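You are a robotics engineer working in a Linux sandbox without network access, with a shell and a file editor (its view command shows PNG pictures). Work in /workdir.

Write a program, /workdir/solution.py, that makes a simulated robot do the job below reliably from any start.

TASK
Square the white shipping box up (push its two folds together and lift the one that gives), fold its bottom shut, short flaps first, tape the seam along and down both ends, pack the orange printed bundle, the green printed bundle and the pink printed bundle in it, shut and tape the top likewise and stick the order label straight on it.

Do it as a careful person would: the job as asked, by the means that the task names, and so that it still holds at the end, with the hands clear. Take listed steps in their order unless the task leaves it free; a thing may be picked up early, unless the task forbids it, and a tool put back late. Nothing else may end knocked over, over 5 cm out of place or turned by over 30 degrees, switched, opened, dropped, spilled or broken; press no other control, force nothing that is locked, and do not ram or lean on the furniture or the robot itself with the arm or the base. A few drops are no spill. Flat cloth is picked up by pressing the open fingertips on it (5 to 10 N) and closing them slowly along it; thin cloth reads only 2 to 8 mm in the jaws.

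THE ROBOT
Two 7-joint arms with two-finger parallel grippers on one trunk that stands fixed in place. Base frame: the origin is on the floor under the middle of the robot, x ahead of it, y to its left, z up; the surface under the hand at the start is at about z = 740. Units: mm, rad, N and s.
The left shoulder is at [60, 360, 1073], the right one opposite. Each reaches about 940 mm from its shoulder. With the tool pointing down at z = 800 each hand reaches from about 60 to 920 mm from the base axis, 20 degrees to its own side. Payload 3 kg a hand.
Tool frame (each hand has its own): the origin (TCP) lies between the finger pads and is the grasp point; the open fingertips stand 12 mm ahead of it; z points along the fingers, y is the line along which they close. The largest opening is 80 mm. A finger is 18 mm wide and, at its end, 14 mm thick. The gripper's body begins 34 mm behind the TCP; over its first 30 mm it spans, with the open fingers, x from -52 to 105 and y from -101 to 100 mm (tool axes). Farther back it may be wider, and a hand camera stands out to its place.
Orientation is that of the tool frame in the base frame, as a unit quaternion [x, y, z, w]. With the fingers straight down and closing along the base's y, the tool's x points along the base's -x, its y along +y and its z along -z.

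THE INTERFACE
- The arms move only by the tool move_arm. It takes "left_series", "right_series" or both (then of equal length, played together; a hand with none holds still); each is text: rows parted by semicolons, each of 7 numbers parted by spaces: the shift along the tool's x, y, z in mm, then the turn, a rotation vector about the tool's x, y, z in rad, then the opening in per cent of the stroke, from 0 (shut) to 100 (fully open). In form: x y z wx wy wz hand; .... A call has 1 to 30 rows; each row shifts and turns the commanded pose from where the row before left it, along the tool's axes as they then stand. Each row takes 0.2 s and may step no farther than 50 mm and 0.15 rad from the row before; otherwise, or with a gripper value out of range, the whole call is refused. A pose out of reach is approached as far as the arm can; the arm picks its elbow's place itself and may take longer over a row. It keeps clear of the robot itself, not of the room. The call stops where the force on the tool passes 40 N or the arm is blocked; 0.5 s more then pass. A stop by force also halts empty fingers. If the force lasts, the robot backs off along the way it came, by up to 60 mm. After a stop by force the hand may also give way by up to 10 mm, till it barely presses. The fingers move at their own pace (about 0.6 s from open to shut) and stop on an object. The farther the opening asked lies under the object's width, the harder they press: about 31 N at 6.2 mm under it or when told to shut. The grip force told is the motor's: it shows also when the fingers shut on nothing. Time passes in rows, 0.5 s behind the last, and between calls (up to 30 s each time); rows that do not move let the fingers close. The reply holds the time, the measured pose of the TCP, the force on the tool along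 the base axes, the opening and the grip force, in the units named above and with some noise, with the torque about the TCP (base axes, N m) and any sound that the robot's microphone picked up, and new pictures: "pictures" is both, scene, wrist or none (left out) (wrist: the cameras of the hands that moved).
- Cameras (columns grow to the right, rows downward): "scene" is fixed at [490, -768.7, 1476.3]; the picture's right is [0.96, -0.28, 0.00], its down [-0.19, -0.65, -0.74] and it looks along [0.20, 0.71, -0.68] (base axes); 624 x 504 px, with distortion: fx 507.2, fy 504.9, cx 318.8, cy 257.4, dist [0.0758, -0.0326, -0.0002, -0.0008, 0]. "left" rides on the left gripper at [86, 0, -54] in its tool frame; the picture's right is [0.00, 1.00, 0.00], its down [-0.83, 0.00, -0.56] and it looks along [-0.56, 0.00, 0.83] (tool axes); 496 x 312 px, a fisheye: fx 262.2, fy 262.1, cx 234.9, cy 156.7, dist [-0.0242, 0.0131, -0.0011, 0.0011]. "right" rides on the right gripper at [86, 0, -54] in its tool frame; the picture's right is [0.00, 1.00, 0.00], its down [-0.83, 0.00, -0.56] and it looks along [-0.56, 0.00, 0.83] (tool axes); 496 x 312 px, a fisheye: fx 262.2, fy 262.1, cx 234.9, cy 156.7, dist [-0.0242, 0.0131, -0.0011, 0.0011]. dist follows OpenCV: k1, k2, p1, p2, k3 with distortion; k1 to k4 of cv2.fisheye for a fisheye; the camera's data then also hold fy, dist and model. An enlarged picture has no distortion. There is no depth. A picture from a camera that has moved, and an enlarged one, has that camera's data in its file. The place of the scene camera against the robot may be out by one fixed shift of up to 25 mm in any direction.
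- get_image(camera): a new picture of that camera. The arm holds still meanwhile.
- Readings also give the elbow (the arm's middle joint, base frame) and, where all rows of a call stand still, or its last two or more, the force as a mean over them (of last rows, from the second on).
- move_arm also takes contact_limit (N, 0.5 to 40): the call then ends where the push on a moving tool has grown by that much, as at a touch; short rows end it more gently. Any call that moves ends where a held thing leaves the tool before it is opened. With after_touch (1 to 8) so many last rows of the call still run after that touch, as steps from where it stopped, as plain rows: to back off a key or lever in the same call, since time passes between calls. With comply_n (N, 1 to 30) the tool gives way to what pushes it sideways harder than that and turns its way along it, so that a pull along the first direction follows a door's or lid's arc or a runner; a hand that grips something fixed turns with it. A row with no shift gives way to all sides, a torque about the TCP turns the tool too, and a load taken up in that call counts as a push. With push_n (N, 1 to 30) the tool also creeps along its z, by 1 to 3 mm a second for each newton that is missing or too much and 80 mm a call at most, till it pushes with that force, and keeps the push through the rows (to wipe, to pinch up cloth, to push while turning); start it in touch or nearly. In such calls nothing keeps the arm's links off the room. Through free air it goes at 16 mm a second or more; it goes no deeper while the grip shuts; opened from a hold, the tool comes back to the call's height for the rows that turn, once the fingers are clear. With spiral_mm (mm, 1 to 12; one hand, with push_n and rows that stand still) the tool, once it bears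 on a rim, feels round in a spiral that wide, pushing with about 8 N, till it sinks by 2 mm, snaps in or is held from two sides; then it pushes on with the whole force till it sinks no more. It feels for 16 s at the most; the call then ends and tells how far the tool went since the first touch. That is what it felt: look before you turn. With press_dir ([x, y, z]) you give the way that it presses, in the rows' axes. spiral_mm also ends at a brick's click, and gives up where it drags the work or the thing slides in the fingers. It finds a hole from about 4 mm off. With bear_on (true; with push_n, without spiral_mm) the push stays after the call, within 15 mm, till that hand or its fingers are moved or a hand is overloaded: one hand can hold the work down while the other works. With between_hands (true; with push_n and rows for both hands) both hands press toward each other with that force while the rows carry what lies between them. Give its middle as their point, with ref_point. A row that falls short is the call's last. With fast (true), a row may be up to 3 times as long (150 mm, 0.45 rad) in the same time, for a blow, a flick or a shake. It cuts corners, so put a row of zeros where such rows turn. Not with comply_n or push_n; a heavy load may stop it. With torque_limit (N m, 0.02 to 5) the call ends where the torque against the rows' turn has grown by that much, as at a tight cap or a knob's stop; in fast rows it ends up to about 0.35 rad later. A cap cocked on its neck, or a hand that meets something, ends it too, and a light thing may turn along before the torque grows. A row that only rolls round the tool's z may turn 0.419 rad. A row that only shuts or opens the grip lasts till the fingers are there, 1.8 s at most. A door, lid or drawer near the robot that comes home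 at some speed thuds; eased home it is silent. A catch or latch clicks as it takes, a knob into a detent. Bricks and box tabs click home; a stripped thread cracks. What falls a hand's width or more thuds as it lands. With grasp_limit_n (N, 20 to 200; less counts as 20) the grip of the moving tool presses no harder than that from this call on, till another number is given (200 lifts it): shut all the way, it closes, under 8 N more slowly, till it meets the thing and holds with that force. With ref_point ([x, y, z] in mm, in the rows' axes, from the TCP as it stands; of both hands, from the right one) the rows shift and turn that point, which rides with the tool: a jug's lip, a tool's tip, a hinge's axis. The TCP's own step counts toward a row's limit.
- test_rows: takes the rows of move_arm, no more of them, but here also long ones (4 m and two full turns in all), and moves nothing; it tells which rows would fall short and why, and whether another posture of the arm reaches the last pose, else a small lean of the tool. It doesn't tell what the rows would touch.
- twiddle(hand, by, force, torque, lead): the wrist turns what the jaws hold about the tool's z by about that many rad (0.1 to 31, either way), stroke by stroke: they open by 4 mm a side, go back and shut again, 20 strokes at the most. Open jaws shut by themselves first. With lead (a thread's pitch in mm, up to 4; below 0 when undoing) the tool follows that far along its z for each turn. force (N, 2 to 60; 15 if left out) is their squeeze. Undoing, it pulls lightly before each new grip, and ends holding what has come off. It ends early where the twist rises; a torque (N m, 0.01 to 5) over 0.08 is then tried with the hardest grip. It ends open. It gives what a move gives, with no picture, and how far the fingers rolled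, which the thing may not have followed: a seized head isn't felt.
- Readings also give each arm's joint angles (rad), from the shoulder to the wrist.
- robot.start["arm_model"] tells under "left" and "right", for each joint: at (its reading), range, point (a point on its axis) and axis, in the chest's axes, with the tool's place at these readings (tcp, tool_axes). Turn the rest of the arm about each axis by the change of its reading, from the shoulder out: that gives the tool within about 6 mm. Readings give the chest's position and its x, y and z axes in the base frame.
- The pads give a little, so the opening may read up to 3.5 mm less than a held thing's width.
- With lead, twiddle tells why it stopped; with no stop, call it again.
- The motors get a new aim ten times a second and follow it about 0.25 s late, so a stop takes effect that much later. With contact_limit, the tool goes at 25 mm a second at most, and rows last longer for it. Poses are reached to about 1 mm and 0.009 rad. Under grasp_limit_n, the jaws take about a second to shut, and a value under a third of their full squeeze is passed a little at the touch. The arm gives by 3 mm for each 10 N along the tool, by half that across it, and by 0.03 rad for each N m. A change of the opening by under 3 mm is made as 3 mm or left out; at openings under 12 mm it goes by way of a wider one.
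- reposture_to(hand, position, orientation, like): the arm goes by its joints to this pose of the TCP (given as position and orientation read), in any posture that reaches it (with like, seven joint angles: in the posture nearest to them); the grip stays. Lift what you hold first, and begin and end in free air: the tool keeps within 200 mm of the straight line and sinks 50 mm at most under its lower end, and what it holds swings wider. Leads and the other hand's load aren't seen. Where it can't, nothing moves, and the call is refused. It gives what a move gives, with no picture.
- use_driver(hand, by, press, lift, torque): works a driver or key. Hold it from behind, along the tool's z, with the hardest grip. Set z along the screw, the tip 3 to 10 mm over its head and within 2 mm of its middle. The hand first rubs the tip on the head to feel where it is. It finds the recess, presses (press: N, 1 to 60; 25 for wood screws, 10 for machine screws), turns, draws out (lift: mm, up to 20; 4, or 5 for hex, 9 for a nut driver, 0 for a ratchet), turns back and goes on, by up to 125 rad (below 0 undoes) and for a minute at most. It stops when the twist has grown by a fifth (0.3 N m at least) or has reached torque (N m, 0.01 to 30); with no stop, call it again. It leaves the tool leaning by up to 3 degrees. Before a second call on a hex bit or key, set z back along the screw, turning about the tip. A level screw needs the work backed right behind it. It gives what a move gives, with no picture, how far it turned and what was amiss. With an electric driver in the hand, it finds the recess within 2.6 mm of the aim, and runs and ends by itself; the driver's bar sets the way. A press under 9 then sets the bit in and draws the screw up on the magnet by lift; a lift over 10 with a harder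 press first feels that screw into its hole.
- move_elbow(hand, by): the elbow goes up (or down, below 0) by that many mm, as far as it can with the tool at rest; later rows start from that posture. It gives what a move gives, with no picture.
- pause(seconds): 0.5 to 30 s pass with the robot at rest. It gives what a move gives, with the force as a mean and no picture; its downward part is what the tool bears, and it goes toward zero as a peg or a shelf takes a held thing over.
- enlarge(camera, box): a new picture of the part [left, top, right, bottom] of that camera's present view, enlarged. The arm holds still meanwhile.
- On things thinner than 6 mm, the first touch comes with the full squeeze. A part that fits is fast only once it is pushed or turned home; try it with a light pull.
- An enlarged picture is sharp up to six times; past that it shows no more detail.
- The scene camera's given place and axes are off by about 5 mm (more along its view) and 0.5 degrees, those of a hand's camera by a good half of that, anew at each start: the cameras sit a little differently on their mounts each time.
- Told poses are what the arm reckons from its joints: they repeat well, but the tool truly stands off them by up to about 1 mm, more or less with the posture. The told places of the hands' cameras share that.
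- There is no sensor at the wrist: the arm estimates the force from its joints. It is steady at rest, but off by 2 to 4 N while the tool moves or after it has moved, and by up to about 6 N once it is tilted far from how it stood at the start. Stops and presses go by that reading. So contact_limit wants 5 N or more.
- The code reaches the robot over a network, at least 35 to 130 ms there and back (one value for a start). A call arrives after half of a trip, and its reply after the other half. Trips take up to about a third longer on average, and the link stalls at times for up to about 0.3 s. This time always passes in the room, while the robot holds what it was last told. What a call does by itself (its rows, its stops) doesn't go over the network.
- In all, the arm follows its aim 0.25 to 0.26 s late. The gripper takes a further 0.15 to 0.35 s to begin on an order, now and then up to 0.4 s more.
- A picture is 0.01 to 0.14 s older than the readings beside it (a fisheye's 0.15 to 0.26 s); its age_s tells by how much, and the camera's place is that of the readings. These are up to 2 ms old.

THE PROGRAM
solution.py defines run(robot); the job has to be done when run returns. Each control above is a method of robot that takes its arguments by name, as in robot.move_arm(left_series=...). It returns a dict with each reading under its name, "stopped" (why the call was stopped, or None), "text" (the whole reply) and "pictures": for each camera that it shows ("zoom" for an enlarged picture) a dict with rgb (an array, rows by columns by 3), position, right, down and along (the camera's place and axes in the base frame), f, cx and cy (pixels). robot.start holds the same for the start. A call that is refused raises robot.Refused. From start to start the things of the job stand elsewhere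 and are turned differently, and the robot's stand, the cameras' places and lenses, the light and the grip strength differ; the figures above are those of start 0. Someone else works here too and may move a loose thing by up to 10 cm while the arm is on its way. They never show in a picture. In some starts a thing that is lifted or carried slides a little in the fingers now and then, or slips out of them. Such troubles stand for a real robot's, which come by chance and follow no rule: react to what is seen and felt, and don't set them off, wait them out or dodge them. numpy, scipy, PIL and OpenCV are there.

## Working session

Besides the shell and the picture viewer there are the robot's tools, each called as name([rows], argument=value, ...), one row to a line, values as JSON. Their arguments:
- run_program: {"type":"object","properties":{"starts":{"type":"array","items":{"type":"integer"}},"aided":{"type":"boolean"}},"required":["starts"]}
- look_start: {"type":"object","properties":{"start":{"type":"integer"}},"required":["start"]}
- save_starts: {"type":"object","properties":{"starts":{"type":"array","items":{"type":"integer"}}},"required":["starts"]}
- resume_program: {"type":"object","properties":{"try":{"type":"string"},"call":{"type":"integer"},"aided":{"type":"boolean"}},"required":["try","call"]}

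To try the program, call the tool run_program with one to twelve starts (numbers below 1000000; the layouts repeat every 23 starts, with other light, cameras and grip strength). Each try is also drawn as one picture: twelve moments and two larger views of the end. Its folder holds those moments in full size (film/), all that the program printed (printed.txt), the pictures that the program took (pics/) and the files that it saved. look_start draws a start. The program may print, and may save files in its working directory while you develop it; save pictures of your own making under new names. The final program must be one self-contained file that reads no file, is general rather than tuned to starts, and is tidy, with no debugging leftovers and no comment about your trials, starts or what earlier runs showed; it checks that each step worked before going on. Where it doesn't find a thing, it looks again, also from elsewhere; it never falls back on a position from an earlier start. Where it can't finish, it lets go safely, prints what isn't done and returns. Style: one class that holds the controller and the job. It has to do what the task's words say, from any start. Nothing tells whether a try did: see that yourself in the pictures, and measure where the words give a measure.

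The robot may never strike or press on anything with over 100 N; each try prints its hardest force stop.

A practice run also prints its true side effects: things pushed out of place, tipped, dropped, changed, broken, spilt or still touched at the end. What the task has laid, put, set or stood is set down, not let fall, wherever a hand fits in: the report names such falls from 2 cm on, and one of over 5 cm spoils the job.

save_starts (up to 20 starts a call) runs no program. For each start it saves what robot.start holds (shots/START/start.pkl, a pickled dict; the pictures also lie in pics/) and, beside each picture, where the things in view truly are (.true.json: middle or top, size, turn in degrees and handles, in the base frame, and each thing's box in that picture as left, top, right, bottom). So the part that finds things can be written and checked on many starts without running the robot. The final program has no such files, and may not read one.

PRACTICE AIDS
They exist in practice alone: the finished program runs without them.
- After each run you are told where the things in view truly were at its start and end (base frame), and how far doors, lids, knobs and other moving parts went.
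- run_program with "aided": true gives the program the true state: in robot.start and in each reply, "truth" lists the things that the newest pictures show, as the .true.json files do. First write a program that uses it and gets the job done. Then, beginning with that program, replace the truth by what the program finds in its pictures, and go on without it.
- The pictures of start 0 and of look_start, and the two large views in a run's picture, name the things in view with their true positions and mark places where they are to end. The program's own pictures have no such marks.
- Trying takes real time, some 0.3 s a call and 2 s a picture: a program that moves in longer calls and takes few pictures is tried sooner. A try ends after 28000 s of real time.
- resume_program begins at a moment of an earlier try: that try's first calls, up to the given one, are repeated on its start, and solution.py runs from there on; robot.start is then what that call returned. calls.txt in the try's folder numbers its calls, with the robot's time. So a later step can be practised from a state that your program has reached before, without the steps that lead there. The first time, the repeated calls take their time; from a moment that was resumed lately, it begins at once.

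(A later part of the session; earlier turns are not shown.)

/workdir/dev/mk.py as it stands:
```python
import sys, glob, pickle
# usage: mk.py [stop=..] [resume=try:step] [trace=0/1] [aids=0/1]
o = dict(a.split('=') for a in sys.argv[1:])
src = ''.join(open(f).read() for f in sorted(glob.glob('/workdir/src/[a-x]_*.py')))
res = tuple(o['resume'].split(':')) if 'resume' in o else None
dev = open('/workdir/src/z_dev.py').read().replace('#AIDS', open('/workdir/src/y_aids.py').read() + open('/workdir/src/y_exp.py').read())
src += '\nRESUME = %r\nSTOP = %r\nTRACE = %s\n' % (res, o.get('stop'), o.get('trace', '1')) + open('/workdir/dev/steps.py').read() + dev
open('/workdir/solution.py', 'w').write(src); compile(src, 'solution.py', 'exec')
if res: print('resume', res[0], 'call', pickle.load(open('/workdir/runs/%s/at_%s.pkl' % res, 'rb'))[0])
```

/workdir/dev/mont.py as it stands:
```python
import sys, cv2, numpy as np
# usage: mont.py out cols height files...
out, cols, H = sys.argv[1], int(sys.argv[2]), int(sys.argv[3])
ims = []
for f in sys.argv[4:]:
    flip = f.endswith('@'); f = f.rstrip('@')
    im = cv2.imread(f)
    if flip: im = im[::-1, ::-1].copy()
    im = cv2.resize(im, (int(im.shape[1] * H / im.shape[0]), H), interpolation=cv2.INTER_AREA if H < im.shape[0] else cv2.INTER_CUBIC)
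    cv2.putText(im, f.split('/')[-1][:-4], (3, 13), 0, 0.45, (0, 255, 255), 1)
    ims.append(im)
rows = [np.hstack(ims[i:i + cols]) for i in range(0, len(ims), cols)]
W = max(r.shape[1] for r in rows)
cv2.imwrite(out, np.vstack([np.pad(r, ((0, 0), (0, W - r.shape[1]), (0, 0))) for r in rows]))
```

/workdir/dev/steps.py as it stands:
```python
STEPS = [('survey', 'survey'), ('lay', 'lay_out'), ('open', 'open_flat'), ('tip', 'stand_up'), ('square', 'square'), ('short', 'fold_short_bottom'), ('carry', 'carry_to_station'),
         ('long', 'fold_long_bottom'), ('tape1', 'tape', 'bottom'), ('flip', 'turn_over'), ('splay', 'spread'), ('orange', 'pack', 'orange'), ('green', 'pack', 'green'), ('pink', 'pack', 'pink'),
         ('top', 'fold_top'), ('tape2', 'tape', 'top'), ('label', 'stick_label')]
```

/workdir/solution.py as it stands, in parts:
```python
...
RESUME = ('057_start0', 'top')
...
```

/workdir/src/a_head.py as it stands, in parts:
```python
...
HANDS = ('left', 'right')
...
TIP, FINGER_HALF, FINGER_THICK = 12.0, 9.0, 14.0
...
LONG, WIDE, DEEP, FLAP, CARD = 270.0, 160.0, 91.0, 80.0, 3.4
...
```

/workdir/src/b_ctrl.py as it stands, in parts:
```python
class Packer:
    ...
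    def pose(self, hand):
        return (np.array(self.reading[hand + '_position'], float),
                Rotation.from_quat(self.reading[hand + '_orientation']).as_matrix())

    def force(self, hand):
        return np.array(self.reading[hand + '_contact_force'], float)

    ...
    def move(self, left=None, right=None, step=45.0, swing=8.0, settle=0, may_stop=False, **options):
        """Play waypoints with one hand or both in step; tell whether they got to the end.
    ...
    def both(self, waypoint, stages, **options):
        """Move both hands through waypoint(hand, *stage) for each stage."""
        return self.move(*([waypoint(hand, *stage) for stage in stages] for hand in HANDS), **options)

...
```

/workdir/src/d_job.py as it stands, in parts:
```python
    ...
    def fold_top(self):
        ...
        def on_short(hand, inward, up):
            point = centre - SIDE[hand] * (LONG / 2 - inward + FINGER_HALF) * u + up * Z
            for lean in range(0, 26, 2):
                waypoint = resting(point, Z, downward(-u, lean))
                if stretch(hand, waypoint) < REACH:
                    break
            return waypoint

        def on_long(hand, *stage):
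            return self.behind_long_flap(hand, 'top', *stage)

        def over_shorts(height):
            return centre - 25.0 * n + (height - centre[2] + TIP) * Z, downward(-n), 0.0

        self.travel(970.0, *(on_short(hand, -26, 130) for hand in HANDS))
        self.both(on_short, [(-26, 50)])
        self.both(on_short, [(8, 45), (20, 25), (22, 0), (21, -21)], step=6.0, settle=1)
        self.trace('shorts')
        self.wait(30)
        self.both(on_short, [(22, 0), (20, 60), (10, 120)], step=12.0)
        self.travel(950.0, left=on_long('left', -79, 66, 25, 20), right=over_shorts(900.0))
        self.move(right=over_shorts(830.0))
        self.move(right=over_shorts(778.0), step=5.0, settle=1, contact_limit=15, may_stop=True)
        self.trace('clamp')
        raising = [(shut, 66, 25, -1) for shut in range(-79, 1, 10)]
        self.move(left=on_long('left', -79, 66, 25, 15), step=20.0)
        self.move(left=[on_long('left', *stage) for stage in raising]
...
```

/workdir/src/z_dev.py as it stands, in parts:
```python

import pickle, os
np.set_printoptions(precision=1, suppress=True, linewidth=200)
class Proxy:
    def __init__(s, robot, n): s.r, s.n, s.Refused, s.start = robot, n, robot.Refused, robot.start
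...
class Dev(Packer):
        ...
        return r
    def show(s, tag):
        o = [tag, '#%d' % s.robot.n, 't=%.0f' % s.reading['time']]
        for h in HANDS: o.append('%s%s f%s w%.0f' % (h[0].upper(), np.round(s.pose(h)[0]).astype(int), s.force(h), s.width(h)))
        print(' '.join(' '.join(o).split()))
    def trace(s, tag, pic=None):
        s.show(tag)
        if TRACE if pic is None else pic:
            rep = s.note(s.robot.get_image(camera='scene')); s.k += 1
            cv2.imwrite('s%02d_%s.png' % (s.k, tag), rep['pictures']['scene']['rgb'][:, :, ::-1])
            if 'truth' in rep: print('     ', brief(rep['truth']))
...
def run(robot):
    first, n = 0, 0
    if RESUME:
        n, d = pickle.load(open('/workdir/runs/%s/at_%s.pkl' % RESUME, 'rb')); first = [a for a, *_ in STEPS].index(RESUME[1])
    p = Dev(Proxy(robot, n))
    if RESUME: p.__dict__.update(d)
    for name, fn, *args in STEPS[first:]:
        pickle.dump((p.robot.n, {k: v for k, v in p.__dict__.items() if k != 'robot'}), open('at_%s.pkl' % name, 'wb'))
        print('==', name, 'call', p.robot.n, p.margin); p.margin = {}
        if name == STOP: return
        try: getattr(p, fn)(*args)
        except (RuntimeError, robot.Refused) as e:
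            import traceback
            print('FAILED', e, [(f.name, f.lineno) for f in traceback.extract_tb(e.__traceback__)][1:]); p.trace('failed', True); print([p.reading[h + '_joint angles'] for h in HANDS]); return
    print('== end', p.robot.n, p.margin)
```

```bash
cd /workdir; python3 dev/mont.py pics/m.png 3 504 runs/058_start0/s38* runs/058_start0/s39* runs/058_start0/s40* runs/043_start0/s01_clamp.png runs/043_start0/s02_p0.png runs/043_start0/s03_p40.png; grep -n "def g" -B12 -A40 runs/043_start0/solution.py | tail -90
```

```text
152-
153-def triangulate(obs):
154-    A = np.zeros((3, 3)); v = np.zeros(3)
155-    for c, uv in obs:
156-        d = rays(c, uv)[0]; M = np.eye(3) - np.outer(d, d); A += M; v += M @ c['position']
157-    return np.linalg.solve(A, v)
158-
159-def ortho(c, origin, ex, ey, nx, ny):
160-    g = np.asarray(origin, float) + np.arange(nx)[None, :, None] * np.asarray(ex, float) + np.arange(ny)[:, None, None] * np.asarray(ey, float)
161-    uv = project(c, g.reshape(-1, 3)).reshape(ny, nx, 2).astype(np.float32)
162-    return cv2.remap(c['rgb'], uv[..., 0], uv[..., 1], cv2.INTER_LINEAR)
163-
164:def gun_truth(b, cam='scene'):
165-    for t in b.rep['truth']:
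166-        if t['name'] == 'red tape gun': print('   gun', t['centre'], t['yaw'], t['tilt'], t['handles'], 'in tool', b.ori('right').T @ (np.array(t['handles'][0]) - b.pos('right')), b.ori('right').T @ (np.array(t['centre']) - b.pos('right')))
167-        elif 'tape' in t['name']: print('   ', t)
168-
169-def part(b, name):
170-    for cam in ('scene', 'left', 'right'):
171-        if cam != 'scene' or not hasattr(b, 'rep'): b.pic(cam)
172-        for t in b.rep['truth']:
173-            if t['name'] == ('white shipping box ' + name).strip(): return t
174-
175-class Arm:
176-    def __init__(s, start, h):
177-        m = start['arm_model'][h]
178-        s.h = h; s.q0 = np.array(m['at']); s.lo, s.hi = np.array(m['range']).T
179-        s.pt = np.array(m['point']) + [0, 0, 1073.1]; s.ax = np.array([unit(a) for a in m['axis']])
180-        s.tcp = np.array(m['tcp']) + [0, 0, 1073.1]; s.R0 = Rot.from_matrix(np.array(m['tool_axes']).T).as_matrix()
181-        s.K = np.array([[[0, -a[2], a[1]], [a[2], 0, -a[0]], [-a[1], a[0], 0]] for a in s.ax]); s.K2 = s.K @ s.K
182-    def fk(s, q):
183-        """q: (n,7) -> p (n,3), R (n,3,3), joint points (n,7,3), axes (n,7,3)"""
184-        d = np.atleast_2d(q) - s.q0; n = len(d)
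185-        R = np.tile(np.eye(3), (n, 1, 1)); t = np.zeros((n, 3)); P = []; A = []
186-        for i in range(7):
187-            P.append(R @ s.pt[i] + t); A.append(R @ s.ax[i])
188-            E = np.eye(3) + np.sin(d[:, i])[:, None, None] * s.K[i] + (1 - np.cos(d[:, i]))[:, None, None] * s.K2[i]
189-            R = R @ E; t = P[-1] - R @ s.pt[i]
190-        return R @ s.tcp + t, R @ s.R0, np.stack(P, 1), np.stack(A, 1)
191-    def margin(s, q): return np.minimum(q - s.lo, s.hi - q).min(-1)
192-    def ik(s, p, R, q, iters=40, center=0.):
193-        q = np.atleast_2d(q).astype(float).copy()
194-        for it in range(iters):
195-            fp, fR, P, A = s.fk(q)
196-            e = np.hstack([(p - fp) / 400, Rot.from_matrix(R @ fR.transpose(0, 2, 1)).as_rotvec()])
197-            J = np.concatenate([np.cross(A, fp[:, None] - P) / 400, A], 2).transpose(0, 2, 1)
198-            Ji = J.transpose(0, 2, 1) @ np.linalg.inv(J @ J.transpose(0, 2, 1) + 1e-3 * np.eye(6))
199-            dq = (Ji @ e[..., None])[..., 0]
200-            if center and it < iters - 4:
201-                g = center * (np.exp(-(q - s.lo) / 0.25) - np.exp(-(s.hi - q) / 0.25))
202-                dq += g - (Ji @ (J @ g[..., None]))[..., 0]
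203-            dq *= np.minimum(1, 0.4 / (np.abs(dq).max(1, keepdims=True) + 1e-9))
204-            q = np.clip(q + dq, s.lo, s.hi)
--
269-    try: job(b, robot)
270-    except Fail as e: print('FAILED', e); snap(b, 'failed')
271-
272-def squeeze(c, nrm, half, roll_axis, roll, t, g=75):
273-    """open fingertips on the face whose outward normal is nrm; roll 0 = camera up"""
274-    Q = rot(roll_axis, roll); a = np.radians(t)
275-    R = Q @ frame(-np.cos(a) * nrm - np.sin(a) * Z, x=Z)
276-    return (np.array(c, float) + half * nrm - R @ [9 * np.clip(a * 8, -1, 1), 0, 12], R, g)
277-def job(b, robot):
278-    b.pic('scene'); T = {t['name'].replace('white shipping box', '').strip(): t for t in b.rep['truth']}
279-    print([(k, t['centre']) for k, t in T.items() if 'bundle' in k])
280-    yaw = 180 - T['']['yaw']; u, n = axes(yaw); c = np.array([*T['']['centre'][:2], 832.5]) + 81.7 * n; print(c, yaw)
281:    def g(sg, psi, t, gap=0, r=66):
282-        R = rot(np.cross(Z, sg * n), t) @ frame(-Z, x=sg * n); a = np.radians(psi)
283-        e = np.cos(a) * Z - np.sin(a) * sg * n; m = np.sin(a) * Z + np.cos(a) * sg * n
284-        if psi < -t: T = 80 * e + (80 - r) * R[:, 2] + (1.7 + gap) * R[:, 0]
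285-        else: T = r * e + (1.7 + gap) * m
286-        return (c + sg * 81.7 * n + T + 9 * R[:, 0] - 12 * R[:, 2], R, 0)
287-    def L(s, **k): b.move(left=[g(1, *q) for q in s], **k)
288-    def Rr(s, **k): b.move(right=[g(-1, *q) for q in s], **k)
289-    RA = frame(-Z, x=-n); A = lambda z: (np.array([*c[:2], z + 12]) - 25 * n, RA, 0)
290-    b.move(left=(g(1, -79, 25, 20)[0] + 130 * Z,) + g(1, -79, 25)[1:], right=A(940))
291-    b.move(right=A(830)); b.move(right=A(772), step=5, hold=2); snap(b, 'clamp')
292-    L([(-79, 25, 15)], step=20); L([(-79, 25, -1)], step=4)
293-    L([(a, 25, -1) for a in range(-70, 1, 10)], step=6, hold=1); snap(b, 'p0')
294-    L([(a, 25 + a / 2, -1, 62) for a in range(10, 41, 10)], step=6, hold=1); snap(b, 'p40')
295-    b.move(right=[A(900), (A(960)[0] - 100 * n,)], step=15); snap(b, 'unclamp')
296-    L([(a, 45 - (a - 40) * 0.3, -2, 62 - (a - 40) * 0.4) for a in range(50, 91, 10)] + [(90, 30, -9, 42)], step=6, hold=1); snap(b, 'p90')
297-    b.move(right=(g(-1, -79, 25, 20)[0] + 100 * Z,) + g(-1, -79, 25)[1:]); Rr([(-79, 25, 15)], step=20); Rr([(-79, 25, -1)], step=4)
298-    Rr([(a, 25, -1) for a in range(-70, 1, 10)], step=6, hold=1); snap(b, 'q0')
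299-    Rr([(a, 25, -1, 62) for a in range(10, 41, 10)], step=6, hold=1); snap(b, 'q40')
300-    Rr([(a, 25, -2, 62 - (a - 40) * 0.3) for a in range(50, 91, 10)] + [(90, 25, -6, 47)], step=6, hold=1); snap(b, 'q90')
301-    b.take(robot.pause(seconds=30))
302-    s = [(a, 25, 0, 48) for a in (80, 70, 60, 50, 30)] + [(10, 25, 0, 130)]
303-    b.move(left=[g(1, *q) for q in s], right=[g(-1, *q) for q in s], step=10); snap(b, 'lrel')
```

View /workdir/pics/m.png

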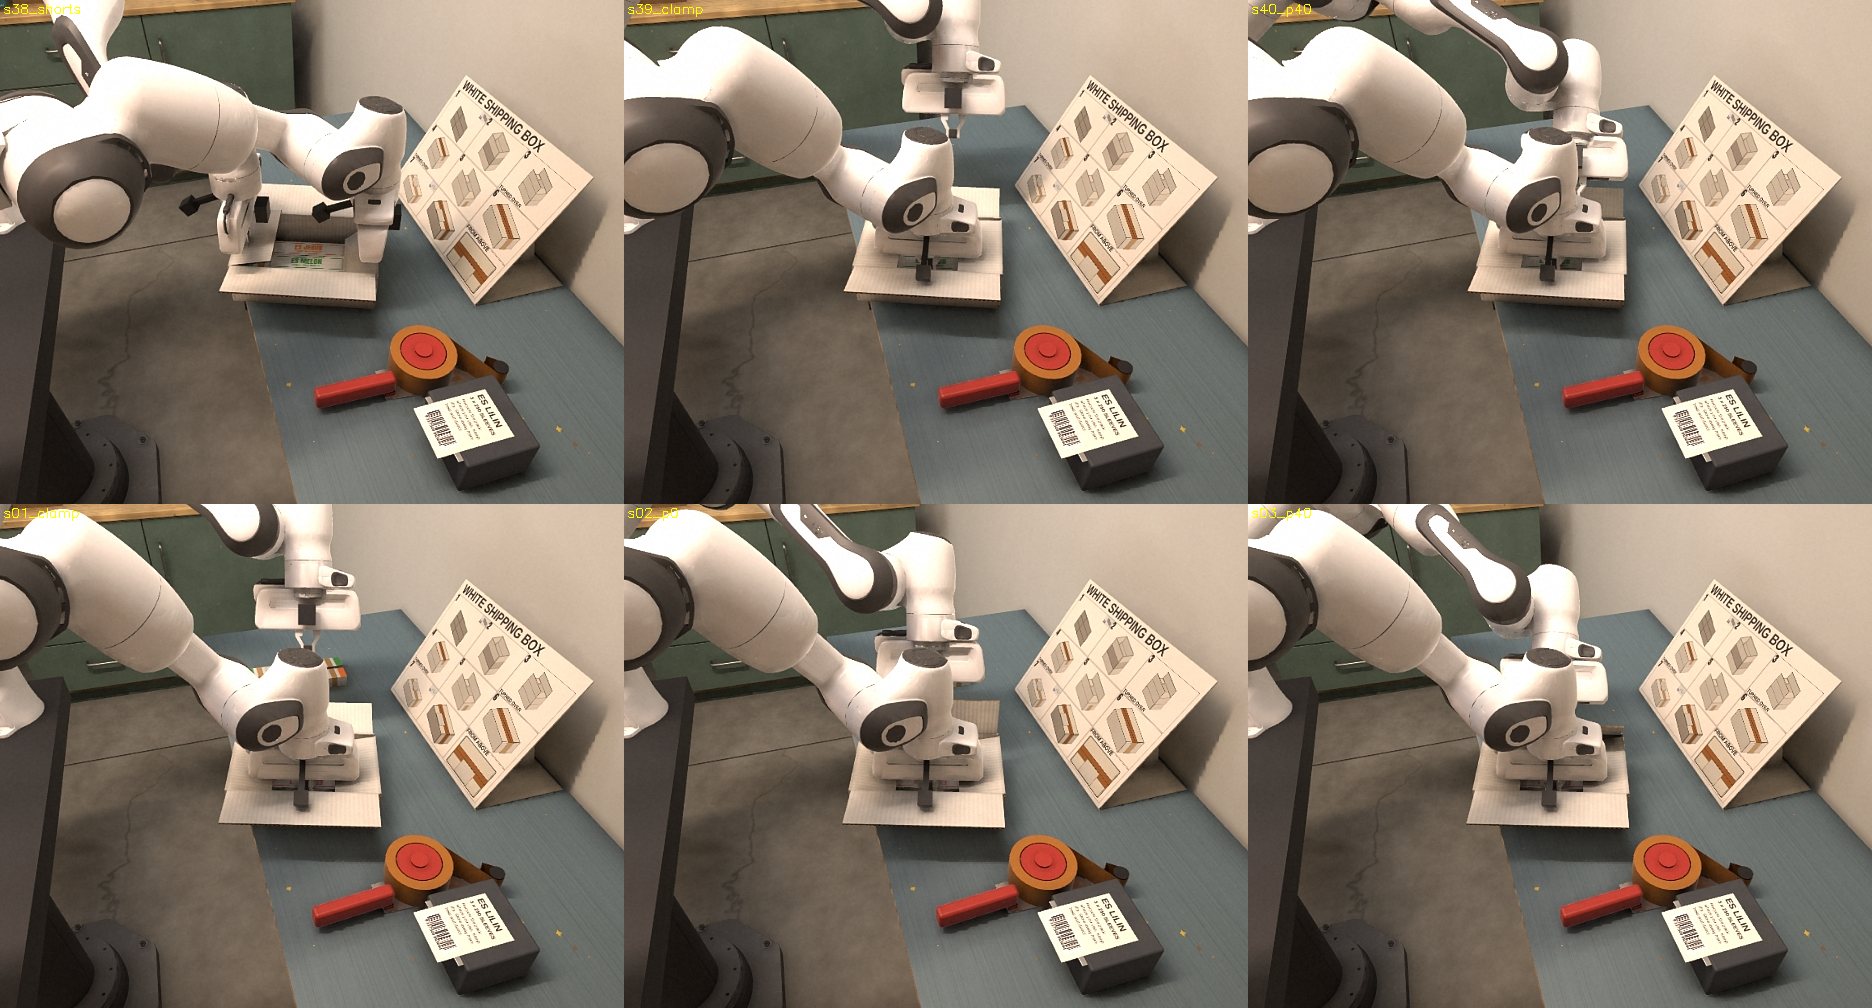

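```bash
cd /workdir; cat runs/057_start0/printed.txt | cut -c1-200; tail -42 runs/057_start0/calls.txt | cut -c1-260
```

```text
== orange call 173 {'left': (0.9, 'j2', 172), 'right': (0.98, 'j4', 173)}
    orange [728. 265.   1.]
gripped #179 t=499 L[679 264 762] f[-0.3 1.1 -0.1] w42 R[ 616 -190 974] f[ 0.5 -1.6 0.5] w0
   in hand [47.6  0.6 14.7] [44.8  0.  16.3] 12
low #187 t=514 L[626 -7 795] f[-2.2 0.1 0.6] w42 R[ 616 -190 974] f[-0.3 -1.4 -0.1] w0
out #189 t=519 L[628 -7 989] f[ 0.5 0.7 -1.4] w48 R[ 616 -190 974] f[-0.4 -1.3 -0.1] w0
     [('orang', -1, 38, 761.0, -17.0, 0), ('green', -58, 398, 754.0, -1.0, 0), ('pink ', -151, 538, 754.0, 147.0, 0)] BOX[633, -131, 787] y160 t90 Bw=91 bbf=90 btf=-79 fbf=90 ftf=-79 ltf=0 lw=89 rbf=9
== green call 191 {'left': (0.78, 'j7', 181), 'right': (0.98, 'j4', 174)}
    green [734. 340.  -1.]
gripped #197 t=536 L[687 341 762] f[0.1 0.9 0.4] w42 R[ 616 -190 974] f[ 0.6 -0.8 0.4] w0
   in hand [45.3 -0.3 14.4] [44.8 -0.  16.3] 9
low #205 t=553 L[620 -30 804] f[-0.9 -1.9 1.1] w42 R[ 616 -190 974] f[ 0.9 -0.4 0.9] w0
out #207 t=557 L[619 -31 990] f[ 0.1 -0.1 -0.9] w48 R[ 617 -190 974] f[ 0.8 -0.5 0.9] w0
     [('orang', -4, 51, 761.0, -20.0, 0), ('green', -5, 8, 761.0, -20.0, 0), ('pink ', -161, 533, 754.0, 147.0, 0)] BOX[631, -122, 787] y159 t90 Bw=91 bbf=90 btf=-78 fbf=90 ftf=-79 ltf=0 lw=89 rbf=90 
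== pink call 209 {'left': (0.59, 'j7', 199), 'right': (0.98, 'j4', 192)}
    pink [692. 502. 147.]
gripped #215 t=571 L[732 476 767] f[-0.4 -0.2 1.1] w42 R[ 616 -190 974] f[ 1.4 -0.4 -0.1] w0
   in hand [45.4  0.3 19.2] [44.8  0.  16.3] 12
low #224 t=592 L[606 -63 796] f[-0.5 0.7 -2. ] w42 R[ 617 -190 974] f[ 1.4 -1.2 -0.7] w0
out #226 t=596 L[607 -65 990] f[-1. 0.7 -1.9] w48 R[ 617 -190 974] f[ 2. -2.1 -0.7] w0
     [('orang', -1, 46, 761.0, -21.0, 0), ('green', -2, 3, 761.0, -21.0, 0), ('pink ', 0, -41, 761.0, -21.0, 0)] BOX[631, -124, 787] y159 t90 Bw=91 bbf=90 btf=-78 fbf=90 ftf=-79 ltf=0 lw=89 rbf=90 rtf
== top call 228 {'left': (0.77, 'j2', 225), 'right': (0.97, 'j4', 219)}
  !! call 229 stopped in row 8 (right hand): the force on the tool passed its limit at 52 N (the readings are from after the stop) (hand on the other arm); the commanded pose is now the measured one [
FAILED stopped in row 8 (right hand): the force on the tool passed its limit at 52 N (the readings are from after the stop) (hand on the other arm); the commanded pose is now the measured one [('fold_
failed #229 t=599 L[ 615 -50 1094] f[-0.4 1.7 -1.1] w48 R[ 629 -181 1090] f[ 1.9 -1.1 -0.7] w8
      BOX[631, -124, 787] y159 t90 Bw=91 bbf=90 btf=-78 fbf=90 ftf=-79 ltf=0 lw=89 rbf=90 rtf=-0 rw=89
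[[-0.147, 0.616, 1.037, 1.477, -0.525, 1.271, -2.264], [0.22, 0.173, 0.082, 1.784, 0.019, 1.253, -0.888]]
189 518.6 s move_arm
190 518.7 s get_image
191 518.7 s get_image
192 524.9 s move_arm
193 525.0 s get_image
194 530.7 s move_arm
195 532.2 s move_arm
196 533.8 s move_arm
197 535.7 s move_arm
198 537.1 s move_arm
199 539.6 s move_arm
200 545.1 s move_arm
201 545.1 s get_image
202 545.2 s get_image
203 548.5 s move_arm
204 550.9 s move_arm
205 552.9 s move_arm
206 554.8 s move_arm
207 557.4 s move_arm
208 557.4 s get_image
209 557.5 s get_image
210 563.6 s move_arm
211 563.7 s get_image
212 565.7 s move_arm
213 567.0 s move_arm
214 568.6 s move_arm
215 570.7 s move_arm
216 572.1 s move_arm
217 574.6 s move_arm
218 582.0 s move_arm
219 583.7 s move_arm
220 583.8 s get_image
221 583.8 s get_image
222 588.2 s move_arm
223 591.0 s move_arm
224 591.9 s move_arm
225 593.9 s move_arm
226 596.4 s move_arm
227 596.5 s get_image
228 596.5 s get_image
229 599.1 s move_arm
230 599.1 s get_image
```

```bash
cd /workdir; python3 - <<'E'
s=open('src/z_dev.py').read()
s=s.replace("""    def show(s, tag):""","""    def move(s, *a, **k):
        ok = super().move(*a, **k)
        for h in HANDS:
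            d = s.pose(h)[0] - s.aim[h][0]; e = np.degrees(Rotation.from_matrix(s.pose(h)[1].T @ s.aim[h][1]).magnitude())
            if np.linalg.norm(d) > 4 + 0.45 * np.linalg.norm(s.force(h)) or e > 4: print('  ?? call', s.robot.n, h, d, '%.1f deg' % e, s.force(h), repr(s.reading['text'][:VERBOSE]))
        return ok
    def show(s, tag):""")
s=s.replace("import pickle, os\n","import pickle, os\nVERBOSE = 300\n")
open('src/z_dev.py','w').write(s)
s=open('src/d_job.py').read()
s=s.replace("""        self.trace('shorts')
""","""        self.trace('shorts'); 1/0
""")
open('src/d_job.py','w').write(s)
E
python3 dev/mk.py resume=057_start0:top; sed -i "s/self.trace('shorts'); 1\/0/self.trace('shorts')/" src/d_job.py
```

```text
resume 057_start0 call 228
```

resume_program(try="057_start0", call=228, aided=true)

```text
start 0: the program crashed; ended at 606 s after 7 calls; force stops 0; side effects: order box left top is still touched; order box right top is still touched; picture: runs/059_start0/film.png
truly, at the start (base frame, mm): white shipping box middle [703.0, 70.0, 742.0], turned -90.0 degrees; orange printed bundle middle [728.0, 265.0, 754.0], turned 1.0 degrees; white shipping box inside top [663.0, 70.0, 823.0], turned -90.0 degrees; green printed bundle middle [734.0, 340.0, 754.0], turned -1.0 degrees; pink printed bundle middle [692.0, 502.0, 754.0], turned 147.0 degrees; order label middle [773.0, -465.0, 815.0], turned -90.0 degrees; white shipping box right bottom flap middle [621.0, -145.0, 745.0], turned to -0.0 degrees (shut 90.0, open 0.0); white shipping box right wall middle [703.0, -145.0, 745.0], turned to 2.0 degrees (shut 90.0, open 0.0); red tape gun middle [742.0, -326.0, 769.0], turned 2.0 degrees; white shipping box back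 bottom flap middle [617.0, -90.0, 751.0], turned to 0.0 degrees (shut 90.0, open 0.0); white shipping box back wall middle [703.0, -90.0, 751.0], turned to 178.0 degrees (shut 90.0, open 0.0); white shipping box right top flap middle [785.0, -145.0, 745.0], turned to -0.0 degrees (shut 90.0, open 0.0); white shipping box back top flap middle [789.0, -90.0, 751.0], turned to 0.0 degrees (shut 90.0, open 0.0); white shipping box left bottom flap middle [621.0, 125.0, 748.0], turned to 0.0 degrees (shut 90.0, open 0.0); label feeder middle [799.0, -465.0, 777.0], turned -90.0 degrees; white shipping box left wall middle [703.0, 125.0, 748.0], turned to 2.0 degrees (shut 90.0, open 0.0)
truly, at the end (base frame, mm): white shipping box middle [632.0, -122.0, 787.0], turned 159.0 degrees; orange printed bundle middle [675.0, -6.0, 761.0], turned -20.0 degrees; white shipping box inside top [662.0, -46.0, 748.0], turned 159.0 degrees; green printed bundle middle [660.0, -45.0, 761.0], turned -20.0 degrees; pink printed bundle middle [644.0, -90.0, 761.0], turned -23.0 degrees; order label middle [773.0, -465.0, 815.0], turned -90.0 degrees; white shipping box right top flap middle [571.0, -10.0, 838.0], turned to 77.9 degrees (shut 90.0, open 0.0); white shipping box left top flap middle [759.0, -84.0, 804.0], turned to 128.6 degrees (shut 90.0, open 0.0); white shipping box left wall middle [789.0, -95.0, 787.0], turned to 89.4 degrees (shut 90.0, open 0.0); white shipping box right wall middle [533.0, 4.0, 787.0], turned to 89.4 degrees (shut 90.0, open 0.0); white shipping box left bottom flap middle [751.0, -81.0, 745.0], turned to 89.9 degrees (shut 90.0, open 0.0); white shipping box right bottom flap middle [571.0, -11.0, 746.0], turned to 90.0 degrees (shut 90.0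, open 0.0); white shipping box back wall middle [690.0, 31.0, 787.0], turned to 90.6 degrees (shut 90.0, open 0.0); white shipping box back bottom flap middle [675.0, -7.0, 742.0], turned to 90.1 degrees (shut 90.0, open 0.0); white shipping box front bottom flap middle [647.0, -84.0, 742.0], turned to 90.2 degrees (shut 90.0, open 0.0); white shipping box front top flap middle [618.0, -159.0, 840.0], turned to -79.4 degrees (shut 90.0, open 0.0)
truly, parts that move: white shipping box right bottom flap turns from 90 (shut) to 0 (open) degrees: -0 at the start, -0 to 90 on the way, 90 at the end; white shipping box right wall turns from 90 (shut) to 0 (open) degrees: 2 at the start, 2 to 89.4 on the way, 89.4 at the end; white shipping box back bottom flap turns from 90 (shut) to 0 (open) degrees: 0 at the start, 0 to 90.2 on the way, 90.1 at the end; white shipping box back wall turns from 90 (shut) to 0 (open) degrees: 178 at the start, 90.6 to 178 on the way, 90.6 at the end; white shipping box right top flap turns from 90 (shut) to 0 (open) degrees: -0 at the start, -0 to 77.9 on the way, 77.9 at the end; white shipping box back top flap turns from 90 (shut) to 0 (open) degrees: 0 at the start, -78.5 to 0 on the way, -78.5 at the end; white shipping box left bottom flap turns from 90 (shut) to 0 (open) degrees: 0 at the start, 0 to 90 on the way, 89.9 at the end; white shipping box left wall turns from 90 (shut) to 0 (open) degrees: 2 at the start, 2 to 89.4 on the way, 89.4 at the end
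 [-1.1, 0.4, 0.7]\nleft_ft_torque: [-0.08, -0.03, 0.1]\nleft_width: 47.9\nleft_gripper_force: 0.1\nleft_joint angles: [0.298, 0.541, 0.26, 1.222, -0.119, 1.391, -1.382]\nleft_elbow: [275.0,'
   upright [661.3 -45.7 -21.   90. ] BOX[632, -122, 787] y159 t90 Bw=91 btf=-78 fbf=90 ftf=-79 lbf=90 ltf=0 lw=89 rbf=90 rtf=-0 rw=89
  ?? call 232 left [-0.9 -9.2 22.2] 0.9 deg [-0.1  0.   0.6] 'time: 600.6\nleft_position: [501.7, 6.0, 994.2]\nleft_orientation: [0.178, 0.984, -0.006, 0.001]\nleft_contact_force: [-0.1, 0.0, 0.6]\nleft_ft_torque: [0.02, 0.02, 0.04]\nleft_width: 0.0\nleft_gripper_force: 24.2\nleft_joint angles: [0.457, 0.14, 0.222, 2.107, -0.026, 0.89, 0.333]\nleft_elbow: [163.0, 289.'
  ?? call 233 left [ -0.8 -10.5  21.9] 0.9 deg [ 0.   0.5 -0.2] 'time: 601.7\nleft_position: [501.8, 4.7, 913.9]\nleft_orientation: [0.178, 0.984, -0.006, 0.001]\nleft_contact_force: [0.0, 0.5, -0.2]\nleft_ft_torque: [-0.11, 0.01, -0.01]\nleft_width: 0.0\nleft_gripper_force: 23.7\nleft_joint angles: [0.466, 0.274, 0.211, 2.159, -0.07, 0.709, 0.365]\nleft_elbow: [198.0, 2'
  ?? call 234 left [  1.4 -12.5  28.3] 1.3 deg [ 2.9 -1.2  9.5] 'time: 606.3\nleft_position: [547.8, -14.1, 849.3]\nleft_orientation: [0.179, 0.984, -0.008, 0.007]\nleft_contact_force: [2.9, -1.2, 9.5]\nleft_ft_torque: [-0.12, -0.1, 0.14]\nleft_width: 0.0\nleft_gripper_force: 24.3\nleft_joint angles: [0.483, 0.513, 0.173, 1.984, -0.127, 0.635, 0.375]\nleft_elbow: [253.0,'
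  ?? call 234 right [-1.   3.  16.7] 1.1 deg [-9.7 -3.8 23.5] 'time: 606.3\nleft_position: [547.8, -14.1, 849.3]\nleft_orientation: [0.179, 0.984, -0.008, 0.007]\nleft_contact_force: [2.9, -1.2, 9.5]\nleft_ft_torque: [-0.12, -0.1, 0.14]\nleft_width: 0.0\nleft_gripper_force: 24.3\nleft_joint angles: [0.483, 0.513, 0.173, 1.984, -0.127, 0.635, 0.375]\nleft_elbow: [253.0,'
shorts #234 t=606 L[548 -14 849] f[ 2.9 -1.2 9.5] w0 R[775 -87 838] f[-9.7 -3.8 23.5] w0
      BOX[632, -122, 787] y159 t90 Bw=91 btf=-78 ftf=-79 lbf=90 ltf=128 lw=89 rbf=90 rtf=78 rw=89
Traceback (most recent call last):
  File "solution.py", line 908, in run
    try: getattr(p, fn)(*args)
         ~~~~~~~~~~~~~~^^^^^^^
  File "solution.py", line 465, in fold_top
    self.trace('shorts'); 1/0
                          ~^~
ZeroDivisionError: division by zero
```

```bash
cd /workdir; head -4 runs/059_start0/printed.txt | cut -c1-700; python3 - <<'E'
import pickle,numpy as np
n,d=pickle.load(open('runs/057_start0/at_top.pkl','rb'))
print(d['aim']); print(d['reading']['text'])
E
```

```text
== top call 228 {'left': (0.77, 'j2', 225), 'right': (0.97, 'j4', 219)}
  ?? call 229 left [-0.6 -5.  19.6] 1.2 deg [-1.1  0.4  0.7] 'time: 595.7\nleft_position: [690.1, 28.6, 1109.6]\nleft_orientation: [0.821, 0.571, -0.007, 0.005]\nleft_contact_force: [-1.1, 0.4, 0.7]\nleft_ft_torque: [-0.08, -0.03, 0.1]\nleft_width: 47.9\nleft_gripper_force: 0.1\nleft_joint angles: [0.298, 0.541, 0.26, 1.222, -0.119, 1.391, -1.382]\nleft_elbow: [275.0,'
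   upright [661.3 -45.7 -21.   90. ] BOX[632, -122, 787] y159 t90 Bw=91 btf=-78 fbf=90 ftf=-79 lbf=90 ltf=0 lw=89 rbf=90 rtf=-0 rw=89
  ?? call 232 left [-0.9 -9.2 22.2] 0.9 deg [-0.1  0.   0.6] 'time: 600.6\nleft_position: [501.7, 6.0, 994.2]\nleft_orientation: [0.178, 0.984, -0.006, 0.001]\nleft_contact_force: [-0.1, 0.0, 0.6]\nleft_ft_torque: [0.02, 0.02, 0.04]\nleft_width: 0.0\nleft_gripper_force: 24.2\nleft_joint angles: [0.457, 0.14, 0.222, 2.107, -0.026, 0.89, 0.333]\nleft_elbow: [163.0, 289.'
{'left': (array([606.6, -63.2, 990. ]), array([[ 0.93367873, -0.35243812, -0.0634933 ],
       [-0.35779806, -0.92550082, -0.12421263],
       [-0.01498584,  0.13869247, -0.99022211]])), 'right': (array([ 616.6, -189.8,  974.4]), array([[-0.32498465, -0.94571858, -0.00116182],
       [-0.94571858,  0.32498265,  0.00162774],
       [-0.00116182,  0.00162774, -0.999998  ]]))}
taken
```

```bash
cd /workdir; python3 - <<'E'
s=open('src/z_dev.py').read()
s=s.replace("""    if RESUME: p.__dict__.update(d)
""","""    if RESUME:
        p.__dict__.update(d); p.reading.update(robot.start)
        for h in HANDS:
            if np.linalg.norm(p.pose(h)[0] - p.aim[h][0]) > 3 + 0.45 * np.linalg.norm(p.force(h)): print('resync', h); p.aim[h] = p.pose(h)
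""").replace("VERBOSE = 300","VERBOSE = 0")
open('src/z_dev.py','w').write(s)
s=open('src/d_job.py').read()
s=s.replace("(LONG / 2 - inward + FINGER_HALF) * u + up * Z\n            for lean","(LONG / 2 - inward - FINGER_HALF) * u + up * Z\n            for lean")
s=s.replace("""on_short(hand, -26, 130) for hand in HANDS))
        self.both(on_short, [(-26, 50)])
        self.both(on_short, [(8, 45), (20, 25), (22, 0), (21, -21)]""","""on_short(hand, -32, 130) for hand in HANDS))
        self.both(on_short, [(-32, 50)])
        self.both(on_short, [(4, 45), (18, 25), (22, 0), (22, -19)]""")
open('src/d_job.py','w').write(s)
E
python3 dev/mk.py resume=057_start0:top
```

```text
resume 057_start0 call 228
```

resume_program(try="057_start0", call=228, aided=true)

```text
start 0: the program ran to its end; ended at 930 s after 119 calls; force stops 0; side effects: none; picture: runs/060_start0/film.png
truly, at the start (base frame, mm): white shipping box middle [703.0, 70.0, 742.0], turned -90.0 degrees; orange printed bundle middle [728.0, 265.0, 754.0], turned 1.0 degrees; white shipping box inside top [663.0, 70.0, 823.0], turned -90.0 degrees; green printed bundle middle [734.0, 340.0, 754.0], turned -1.0 degrees; pink printed bundle middle [692.0, 502.0, 754.0], turned 147.0 degrees; order label middle [773.0, -465.0, 815.0], turned -90.0 degrees; white shipping box right bottom flap middle [621.0, -145.0, 745.0], turned to -0.0 degrees (shut 90.0, open 0.0); white shipping box right wall middle [703.0, -145.0, 745.0], turned to 2.0 degrees (shut 90.0, open 0.0); red tape gun middle [742.0, -326.0, 769.0], turned 2.0 degrees; white shipping box back bottom flap middle [617.0, -90.0, 751.0], turned to 0.0 degrees (shut 90.0, open 0.0); white shipping box back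 wall middle [703.0, -90.0, 751.0], turned to 178.0 degrees (shut 90.0, open 0.0); white shipping box right top flap middle [785.0, -145.0, 745.0], turned to -0.0 degrees (shut 90.0, open 0.0); white shipping box back top flap middle [789.0, -90.0, 751.0], turned to 0.0 degrees (shut 90.0, open 0.0); white shipping box left bottom flap middle [621.0, 125.0, 748.0], turned to 0.0 degrees (shut 90.0, open 0.0); label feeder middle [799.0, -465.0, 777.0], turned -90.0 degrees; white shipping box left wall middle [703.0, 125.0, 748.0], turned to 2.0 degrees (shut 90.0, open 0.0)
truly, at the end (base frame, mm): white shipping box middle [575.0, -97.0, 787.0], turned 154.0 degrees; order label middle [589.0, -57.0, 835.0], turned -117.0 degrees; white shipping box front top flap middle [593.0, -60.0, 833.0], turned to 90.2 degrees (shut 90.0, open 0.0); white shipping box back top flap middle [628.0, 14.0, 833.0], turned to 90.1 degrees (shut 90.0, open 0.0); white shipping box left top flap middle [697.0, -66.0, 829.0], turned to 89.9 degrees (shut 90.0, open 0.0); white shipping box right top flap middle [524.0, 20.0, 829.0], turned to 89.9 degrees (shut 90.0, open 0.0); white shipping box left wall middle [733.0, -83.0, 787.0], turned to 89.4 degrees (shut 90.0, open 0.0); white shipping box back wall middle [646.0, 51.0, 787.0], turned to 90.6 degrees (shut 90.0, open 0.0); white shipping box right wall middle [488.0, 38.0, 787.0], turned to 89.4 degrees (shut 90.0, open 0.0); red tape gun middle [748.0, -346.0, 769.0], turned -3.0 degrees
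truly, parts that move: white shipping box right bottom flap turns from 90 (shut) to 0 (open) degrees: -0 at the start, -0 to 90 on the way, 89.7 at the end; white shipping box right wall turns from 90 (shut) to 0 (open) degrees: 2 at the start, 2 to 89.4 on the way, 89.4 at the end; white shipping box back bottom flap turns from 90 (shut) to 0 (open) degrees: 0 at the start, 0 to 90.2 on the way, 90.2 at the end; white shipping box back wall turns from 90 (shut) to 0 (open) degrees: 178 at the start, 90.6 to 178 on the way, 90.6 at the end; white shipping box right top flap turns from 90 (shut) to 0 (open) degrees: -0 at the start, -0 to 121.2 on the way, 89.9 at the end; white shipping box back top flap turns from 90 (shut) to 0 (open) degrees: 0 at the start, -78.5 to 90.3 on the way, 90.1 at the end; white shipping box left bottom flap turns from 90 (shut) to 0 (open) degrees: 0 at the start, 0 to 90 on the way, 89.7 at the end; white shipping box left wall turns from 90 (shut) to 0 (open) degrees: 2 at the start, 2 to 89.4 on the way, 89.4 at the end
btf=90 fbf=90 ftf=90 ltf=90 lw=89 rtf=90 rw=89
   near wall 0.8547649534303616
down #301 t=814 L[740 -9 850] f[-0.4 1.2 4.3] w32 R[409 52 908] f[-6. -0.2 -8.6] w22
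      BOX[634, -122, 787] y159 t90 Bw=91 btf=90 ftf=90 ltf=90 lw=89 rtf=90 rw=89
   cut at 40
  !! call 307 None ['left hand out of reach, approached as far as the arm can: row 4 (row 4: the arm is stretched; short by 27.0 mm and 0.0 rad)']
== label call 315 {'left': (0.17, 'j6', 290), 'right': (0.02, 'j5', 298)}
   shut [663.3 -45.7 -21.   90. ] BOX[634, -122, 787] y159 t90 Bw=91 btf=90 ftf=90 ltf=90 lw=89 rtf=90 rw=89
  ?? call 321 right [ 2.5 -1.9 -5.6] 1.0 deg [ 0.7  0.5 -0.1] ''
   label [ 773. -465.    0.]
  ?? call 323 right [ 2.4 -0.7 -5.6] 1.2 deg [ 1.9 -0.6  0. ] ''
  ?? call 324 right [ 2.4  1.7 -5.3] 1.2 deg [-2.  -1.9 -1.7] ''
  ?? call 325 right [ 3.   1.7 -5.1] 1.2 deg [-1.7 -1.1 -3.6] ''
  ?? call 327 right [ 3.1  1.8 -5.3] 1.2 deg [-1.2  0.4 -2.5] ''
  ?? call 328 right [ 3.1  0.2 -5.7] 1.2 deg [-0.7 -0.9 -3.4] ''
  ?? call 329 right [ 2.5 -2.  -6.3] 1.2 deg [ 0.9 -1.  -3. ] ''
peeled #329 t=892 L[ 520 300 1130] f[0.4 0.6 0.1] w32 R[ 680 -467 1036] f[ 0.9 -1. -3. ] w0
      BOX[634, -122, 787] y159 t90 ftf=90 ltf=90 rtf=90
     {'name': 'order label', 'centre': [671.0, -93.0, 914.0], 'size': [76.0, 114.0, 0.0], 'yaw': -112.0, 'tilt': 55, 'foot_top_z': [869.0, 960.0]}
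laid #336 t=908 L[ 520 300 1130] f[-1.6 0.8 0. ] w32 R[610 -68 868] f[ 2.9 -0.8 -1.8] w0
      BOX[631, -122, 787] y159 t90 Bw=91 btf=90 fbf=90 ftf=90 ltf=90 lw=89 rtf=90 rw=89
let go #340 t=916 L[ 520 300 1130] f[-1.5 0.8 -0.3] w32 R[566 -52 936] f[ 1. 0. -0.8] w0
      BOX[630, -122, 787] y159 t90 Bw=91 btf=90 fbf=90 ftf=90 ltf=90 lw=89 rtf=90 rw=89
rubbed #344 t=925 L[ 520 300 1130] f[-0.8 0.8 -0.1] w32 R[608 -66 887] f[1.1 0.1 0. ] w0
      BOX[575, -97, 787] y154 t90 Bw=91 btf=90 ftf=90 ltf=90 lw=89 rtf=90 rw=89
  !! call 346 None ['right hand out of reach, approached as far as the arm can: row 8 (row 8: joint 7 at its end (1 is at the shoulder); short by 3.0 mm and 0.122 rad)']
FAILED a pose is out of reach [('stick_label', 769), ('look_at_label', 893), ('look_at_shut', 867), ('hover', 238), ('travel', 219), ('move', 812), ('move', 182)]
failed #346 t=930 L[ 549 256 1111] f[-0.6 2.5 0.8] w32 R[ 611 -77 1021] f[ 1.1 -1. 0.6] w0
      BOX[575, -97, 787] y154 t90 Bw=91 btf=90 ftf=90 ltf=90 lw=89 rtf=90 rw=89
[[1.847, -1.019, -1.203, 2.08, -0.918, 1.581, 0.562], [1.525, 1.546, -1.887, 1.759, 1.504, 1.881, 2.075]]
```

```bash
cd /workdir; cut -c1-220 runs/060_start0/printed.txt | head -42; ls runs/060_start0
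```

```text
resync left
== top call 228 {'left': (0.77, 'j2', 225), 'right': (0.97, 'j4', 219)}
   upright [661.3 -45.7 -21.   90. ] BOX[632, -122, 787] y159 t90 Bw=91 btf=-78 fbf=90 ftf=-79 lbf=90 ltf=0 lw=89 rbf=90 rtf=-0 rw=89
shorts #234 t=607 L[564 -11 830] f[-0.7 0.2 8.9] w0 R[759 -81 830] f[2.8 0.2 8.3] w0
      BOX[632, -122, 787] y159 t90 Bw=91 btf=-78 fbf=90 ftf=-79 lbf=90 ltf=119 lw=89 rbf=90 rtf=120 rw=89
clamp #240 t=649 L[755 116 952] f[ 0.1 0.6 -0.3] w0 R[652 -67 794] f[1. 0.1 4.3] w0
      BOX[632, -122, 787] y159 t90 Bw=91 btf=-78 fbf=90 ftf=-80 lbf=90 ltf=94 lw=89 rbf=90 rtf=93 rw=89
p40 #244 t=659 L[707 -10 892] f[-1. 4.6 -1.8] w0 R[652 -68 793] f[ 0.9 -0.3 4. ] w0
      BOX[632, -123, 787] y159 t90 Bw=91 btf=41 ftf=-80 lbf=90 ltf=94 lw=89 rbf=90 rtf=94 rw=89
p90 #247 t=666 L[704 -19 853] f[-3.9 -3.1 7.5] w0 R[ 616 -164 972] f[ 0. 0.5 -0.4] w0
      BOX[632, -122, 787] y159 t90 Bw=91 btf=86 fbf=90 ftf=-79 lbf=90 ltf=89 lw=89 rbf=90 rtf=90 rw=89
q90 #251 t=679 L[705 -17 852] f[-2.2 -0.8 5. ] w0 R[675 -90 852] f[0.9 3. 6.4] w0
      BOX[633, -122, 787] y159 t90 Bw=91 btf=87 fbf=90 ftf=87 lbf=90 ltf=90 lw=89 rbf=90 rtf=90 rw=89
let up #255 t=714 L[723 32 959] f[-1.7 0. -1.6] w0 R[675 -91 849] f[-0.7 1.9 8.8] w0
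      BOX[633, -122, 787] y159 t90 Bw=91 btf=28 ftf=90 lbf=90 ltf=90 lw=89 rbf=90 rtf=90 rw=89
astride #258 t=724 L[555 -8 850] f[-2.9 2.8 9.8] w49 R[675 -91 849] f[0.2 2.1 8.2] w0
      BOX[633, -122, 787] y159 t90 Bw=91 btf=90 fbf=90 ftf=90 lbf=90 ltf=90 lw=89 rbf=90 rtf=90 rw=89
held #260 t=726 L[555 -8 850] f[-2.8 2.9 9.6] w49 R[674 -94 904] f[-0.4 0.4 -1.6] w0
      BOX[633, -122, 787] y159 t90 Bw=91 btf=90 fbf=90 ftf=90 lbf=90 ltf=90 lw=89 rbf=90 rtf=90 rw=89
== tape2 call 261 {'left': (0.17, 'j6', 258), 'right': (0.72, 'j2', 233)}
  ?? call 262 right [ 0.  -3.5 -3.3] 1.3 deg [ 0.9  0.7 -0.7] ''
   gun [ 652. -346.   -2.]
  ?? call 265 left [-1.4 -3.2  7.6] 0.5 deg [-0.8  2.1  9. ] ''
  ?? call 266 left [-1.4 -3.2  7.6] 0.5 deg [-1.1  1.8  9.2] ''
at gun #267 t=736 L[555 -8 850] f[-1.7 2. 9.8] w49 R[ 710 -346 764] f[ 1.5 0.6 -1.4] w55
  ?? call 268 left [-1.4 -3.2  7.6] 0.5 deg [-1.1  1.8  9.4] ''
   gun in hand [ 0.5 -0.   3.2] [93.4 17.5  1.9]
   far wall 0.4558146503073601 -20
wall #277 t=763 L[555 -9 850] f[-1.5 1.9 9.8] w48 R[ 881 -129 934] f[ 2.6 -3.3 -6.5] w22
      BOX[633, -122, 787] y159 t90 Bw=91 btf=90 ftf=90 ltf=90 lw=89 rtf=90 rw=89
wall top riprip, snap, rip #279 t=767 L[555 -9 850] f[-1.5 2. 10. ] w48 R[ 883 -131 986] f[-0.2 -2.1 -7.5] w22
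  ?? call 281 left [-1.2 -3.3  7.6] 0.5 deg [-1.1  1.8  9.4] ''
  ?? call 286 left [-1.2 -3.3  7.6] 0.4 deg [-0.9  1.7  9.5] ''
  ?? call 287 left [-1.2 -3.3  7.6] 0.4 deg [-0.6  1.6  9.3] ''
  ?? call 287 right [-0.1 -3.3  4.2] 1.3 deg [-2.  -0.6 -1.8] ''
  ?? call 288 left [-1.2 -3.3  7.6] 0.4 deg [-0.8  1.6  9.4] ''
  ?? call 288 right [ 0.5 -3.3  5.5] 1.4 deg [-2.1 -0.1  0.8] ''
   top 7.600000000000004 8.9
  ?? call 289 left [-1.2 -3.3  7.6] 0.4 deg [-0.6  1.7  9. ] ''
  ?? call 289 right [ 0.6 -3.7  5.2] 1.1 deg [-0.5 -2.   1.3] ''
  ?? call 290 left [-1.2 -3.4  7.6] 0.4 deg [-0.4  1.8  9. ] ''
  ?? call 290 right [ 1.2 -4.1  5.4] 1.0 deg [-1.7 -1.   3.8] ''
at_label.pkl
at_tape2.pkl
at_top.pkl
calls.txt
film
film.png
pics
printed.txt
s38_shorts.png
s39_clamp.png
s40_p40.png
s41_p90.png
s42_q90.png
s43_let up.png
s44_astride.png
s45_held.png
s48_wall.png
s49_middle.png
s50_rehold.png
s51_edge.png
s52_down.png
s55_peeled.png
s57_laid.png
s58_let go.png
s59_rubbed.png
s60_failed.png
solution.py
v37_upright.pkl
v46_gun.pkl
v47_heldgun.pkl
v53_shut_top.pkl
v54_feeder.pkl
v56_heldlabel.pkl
```

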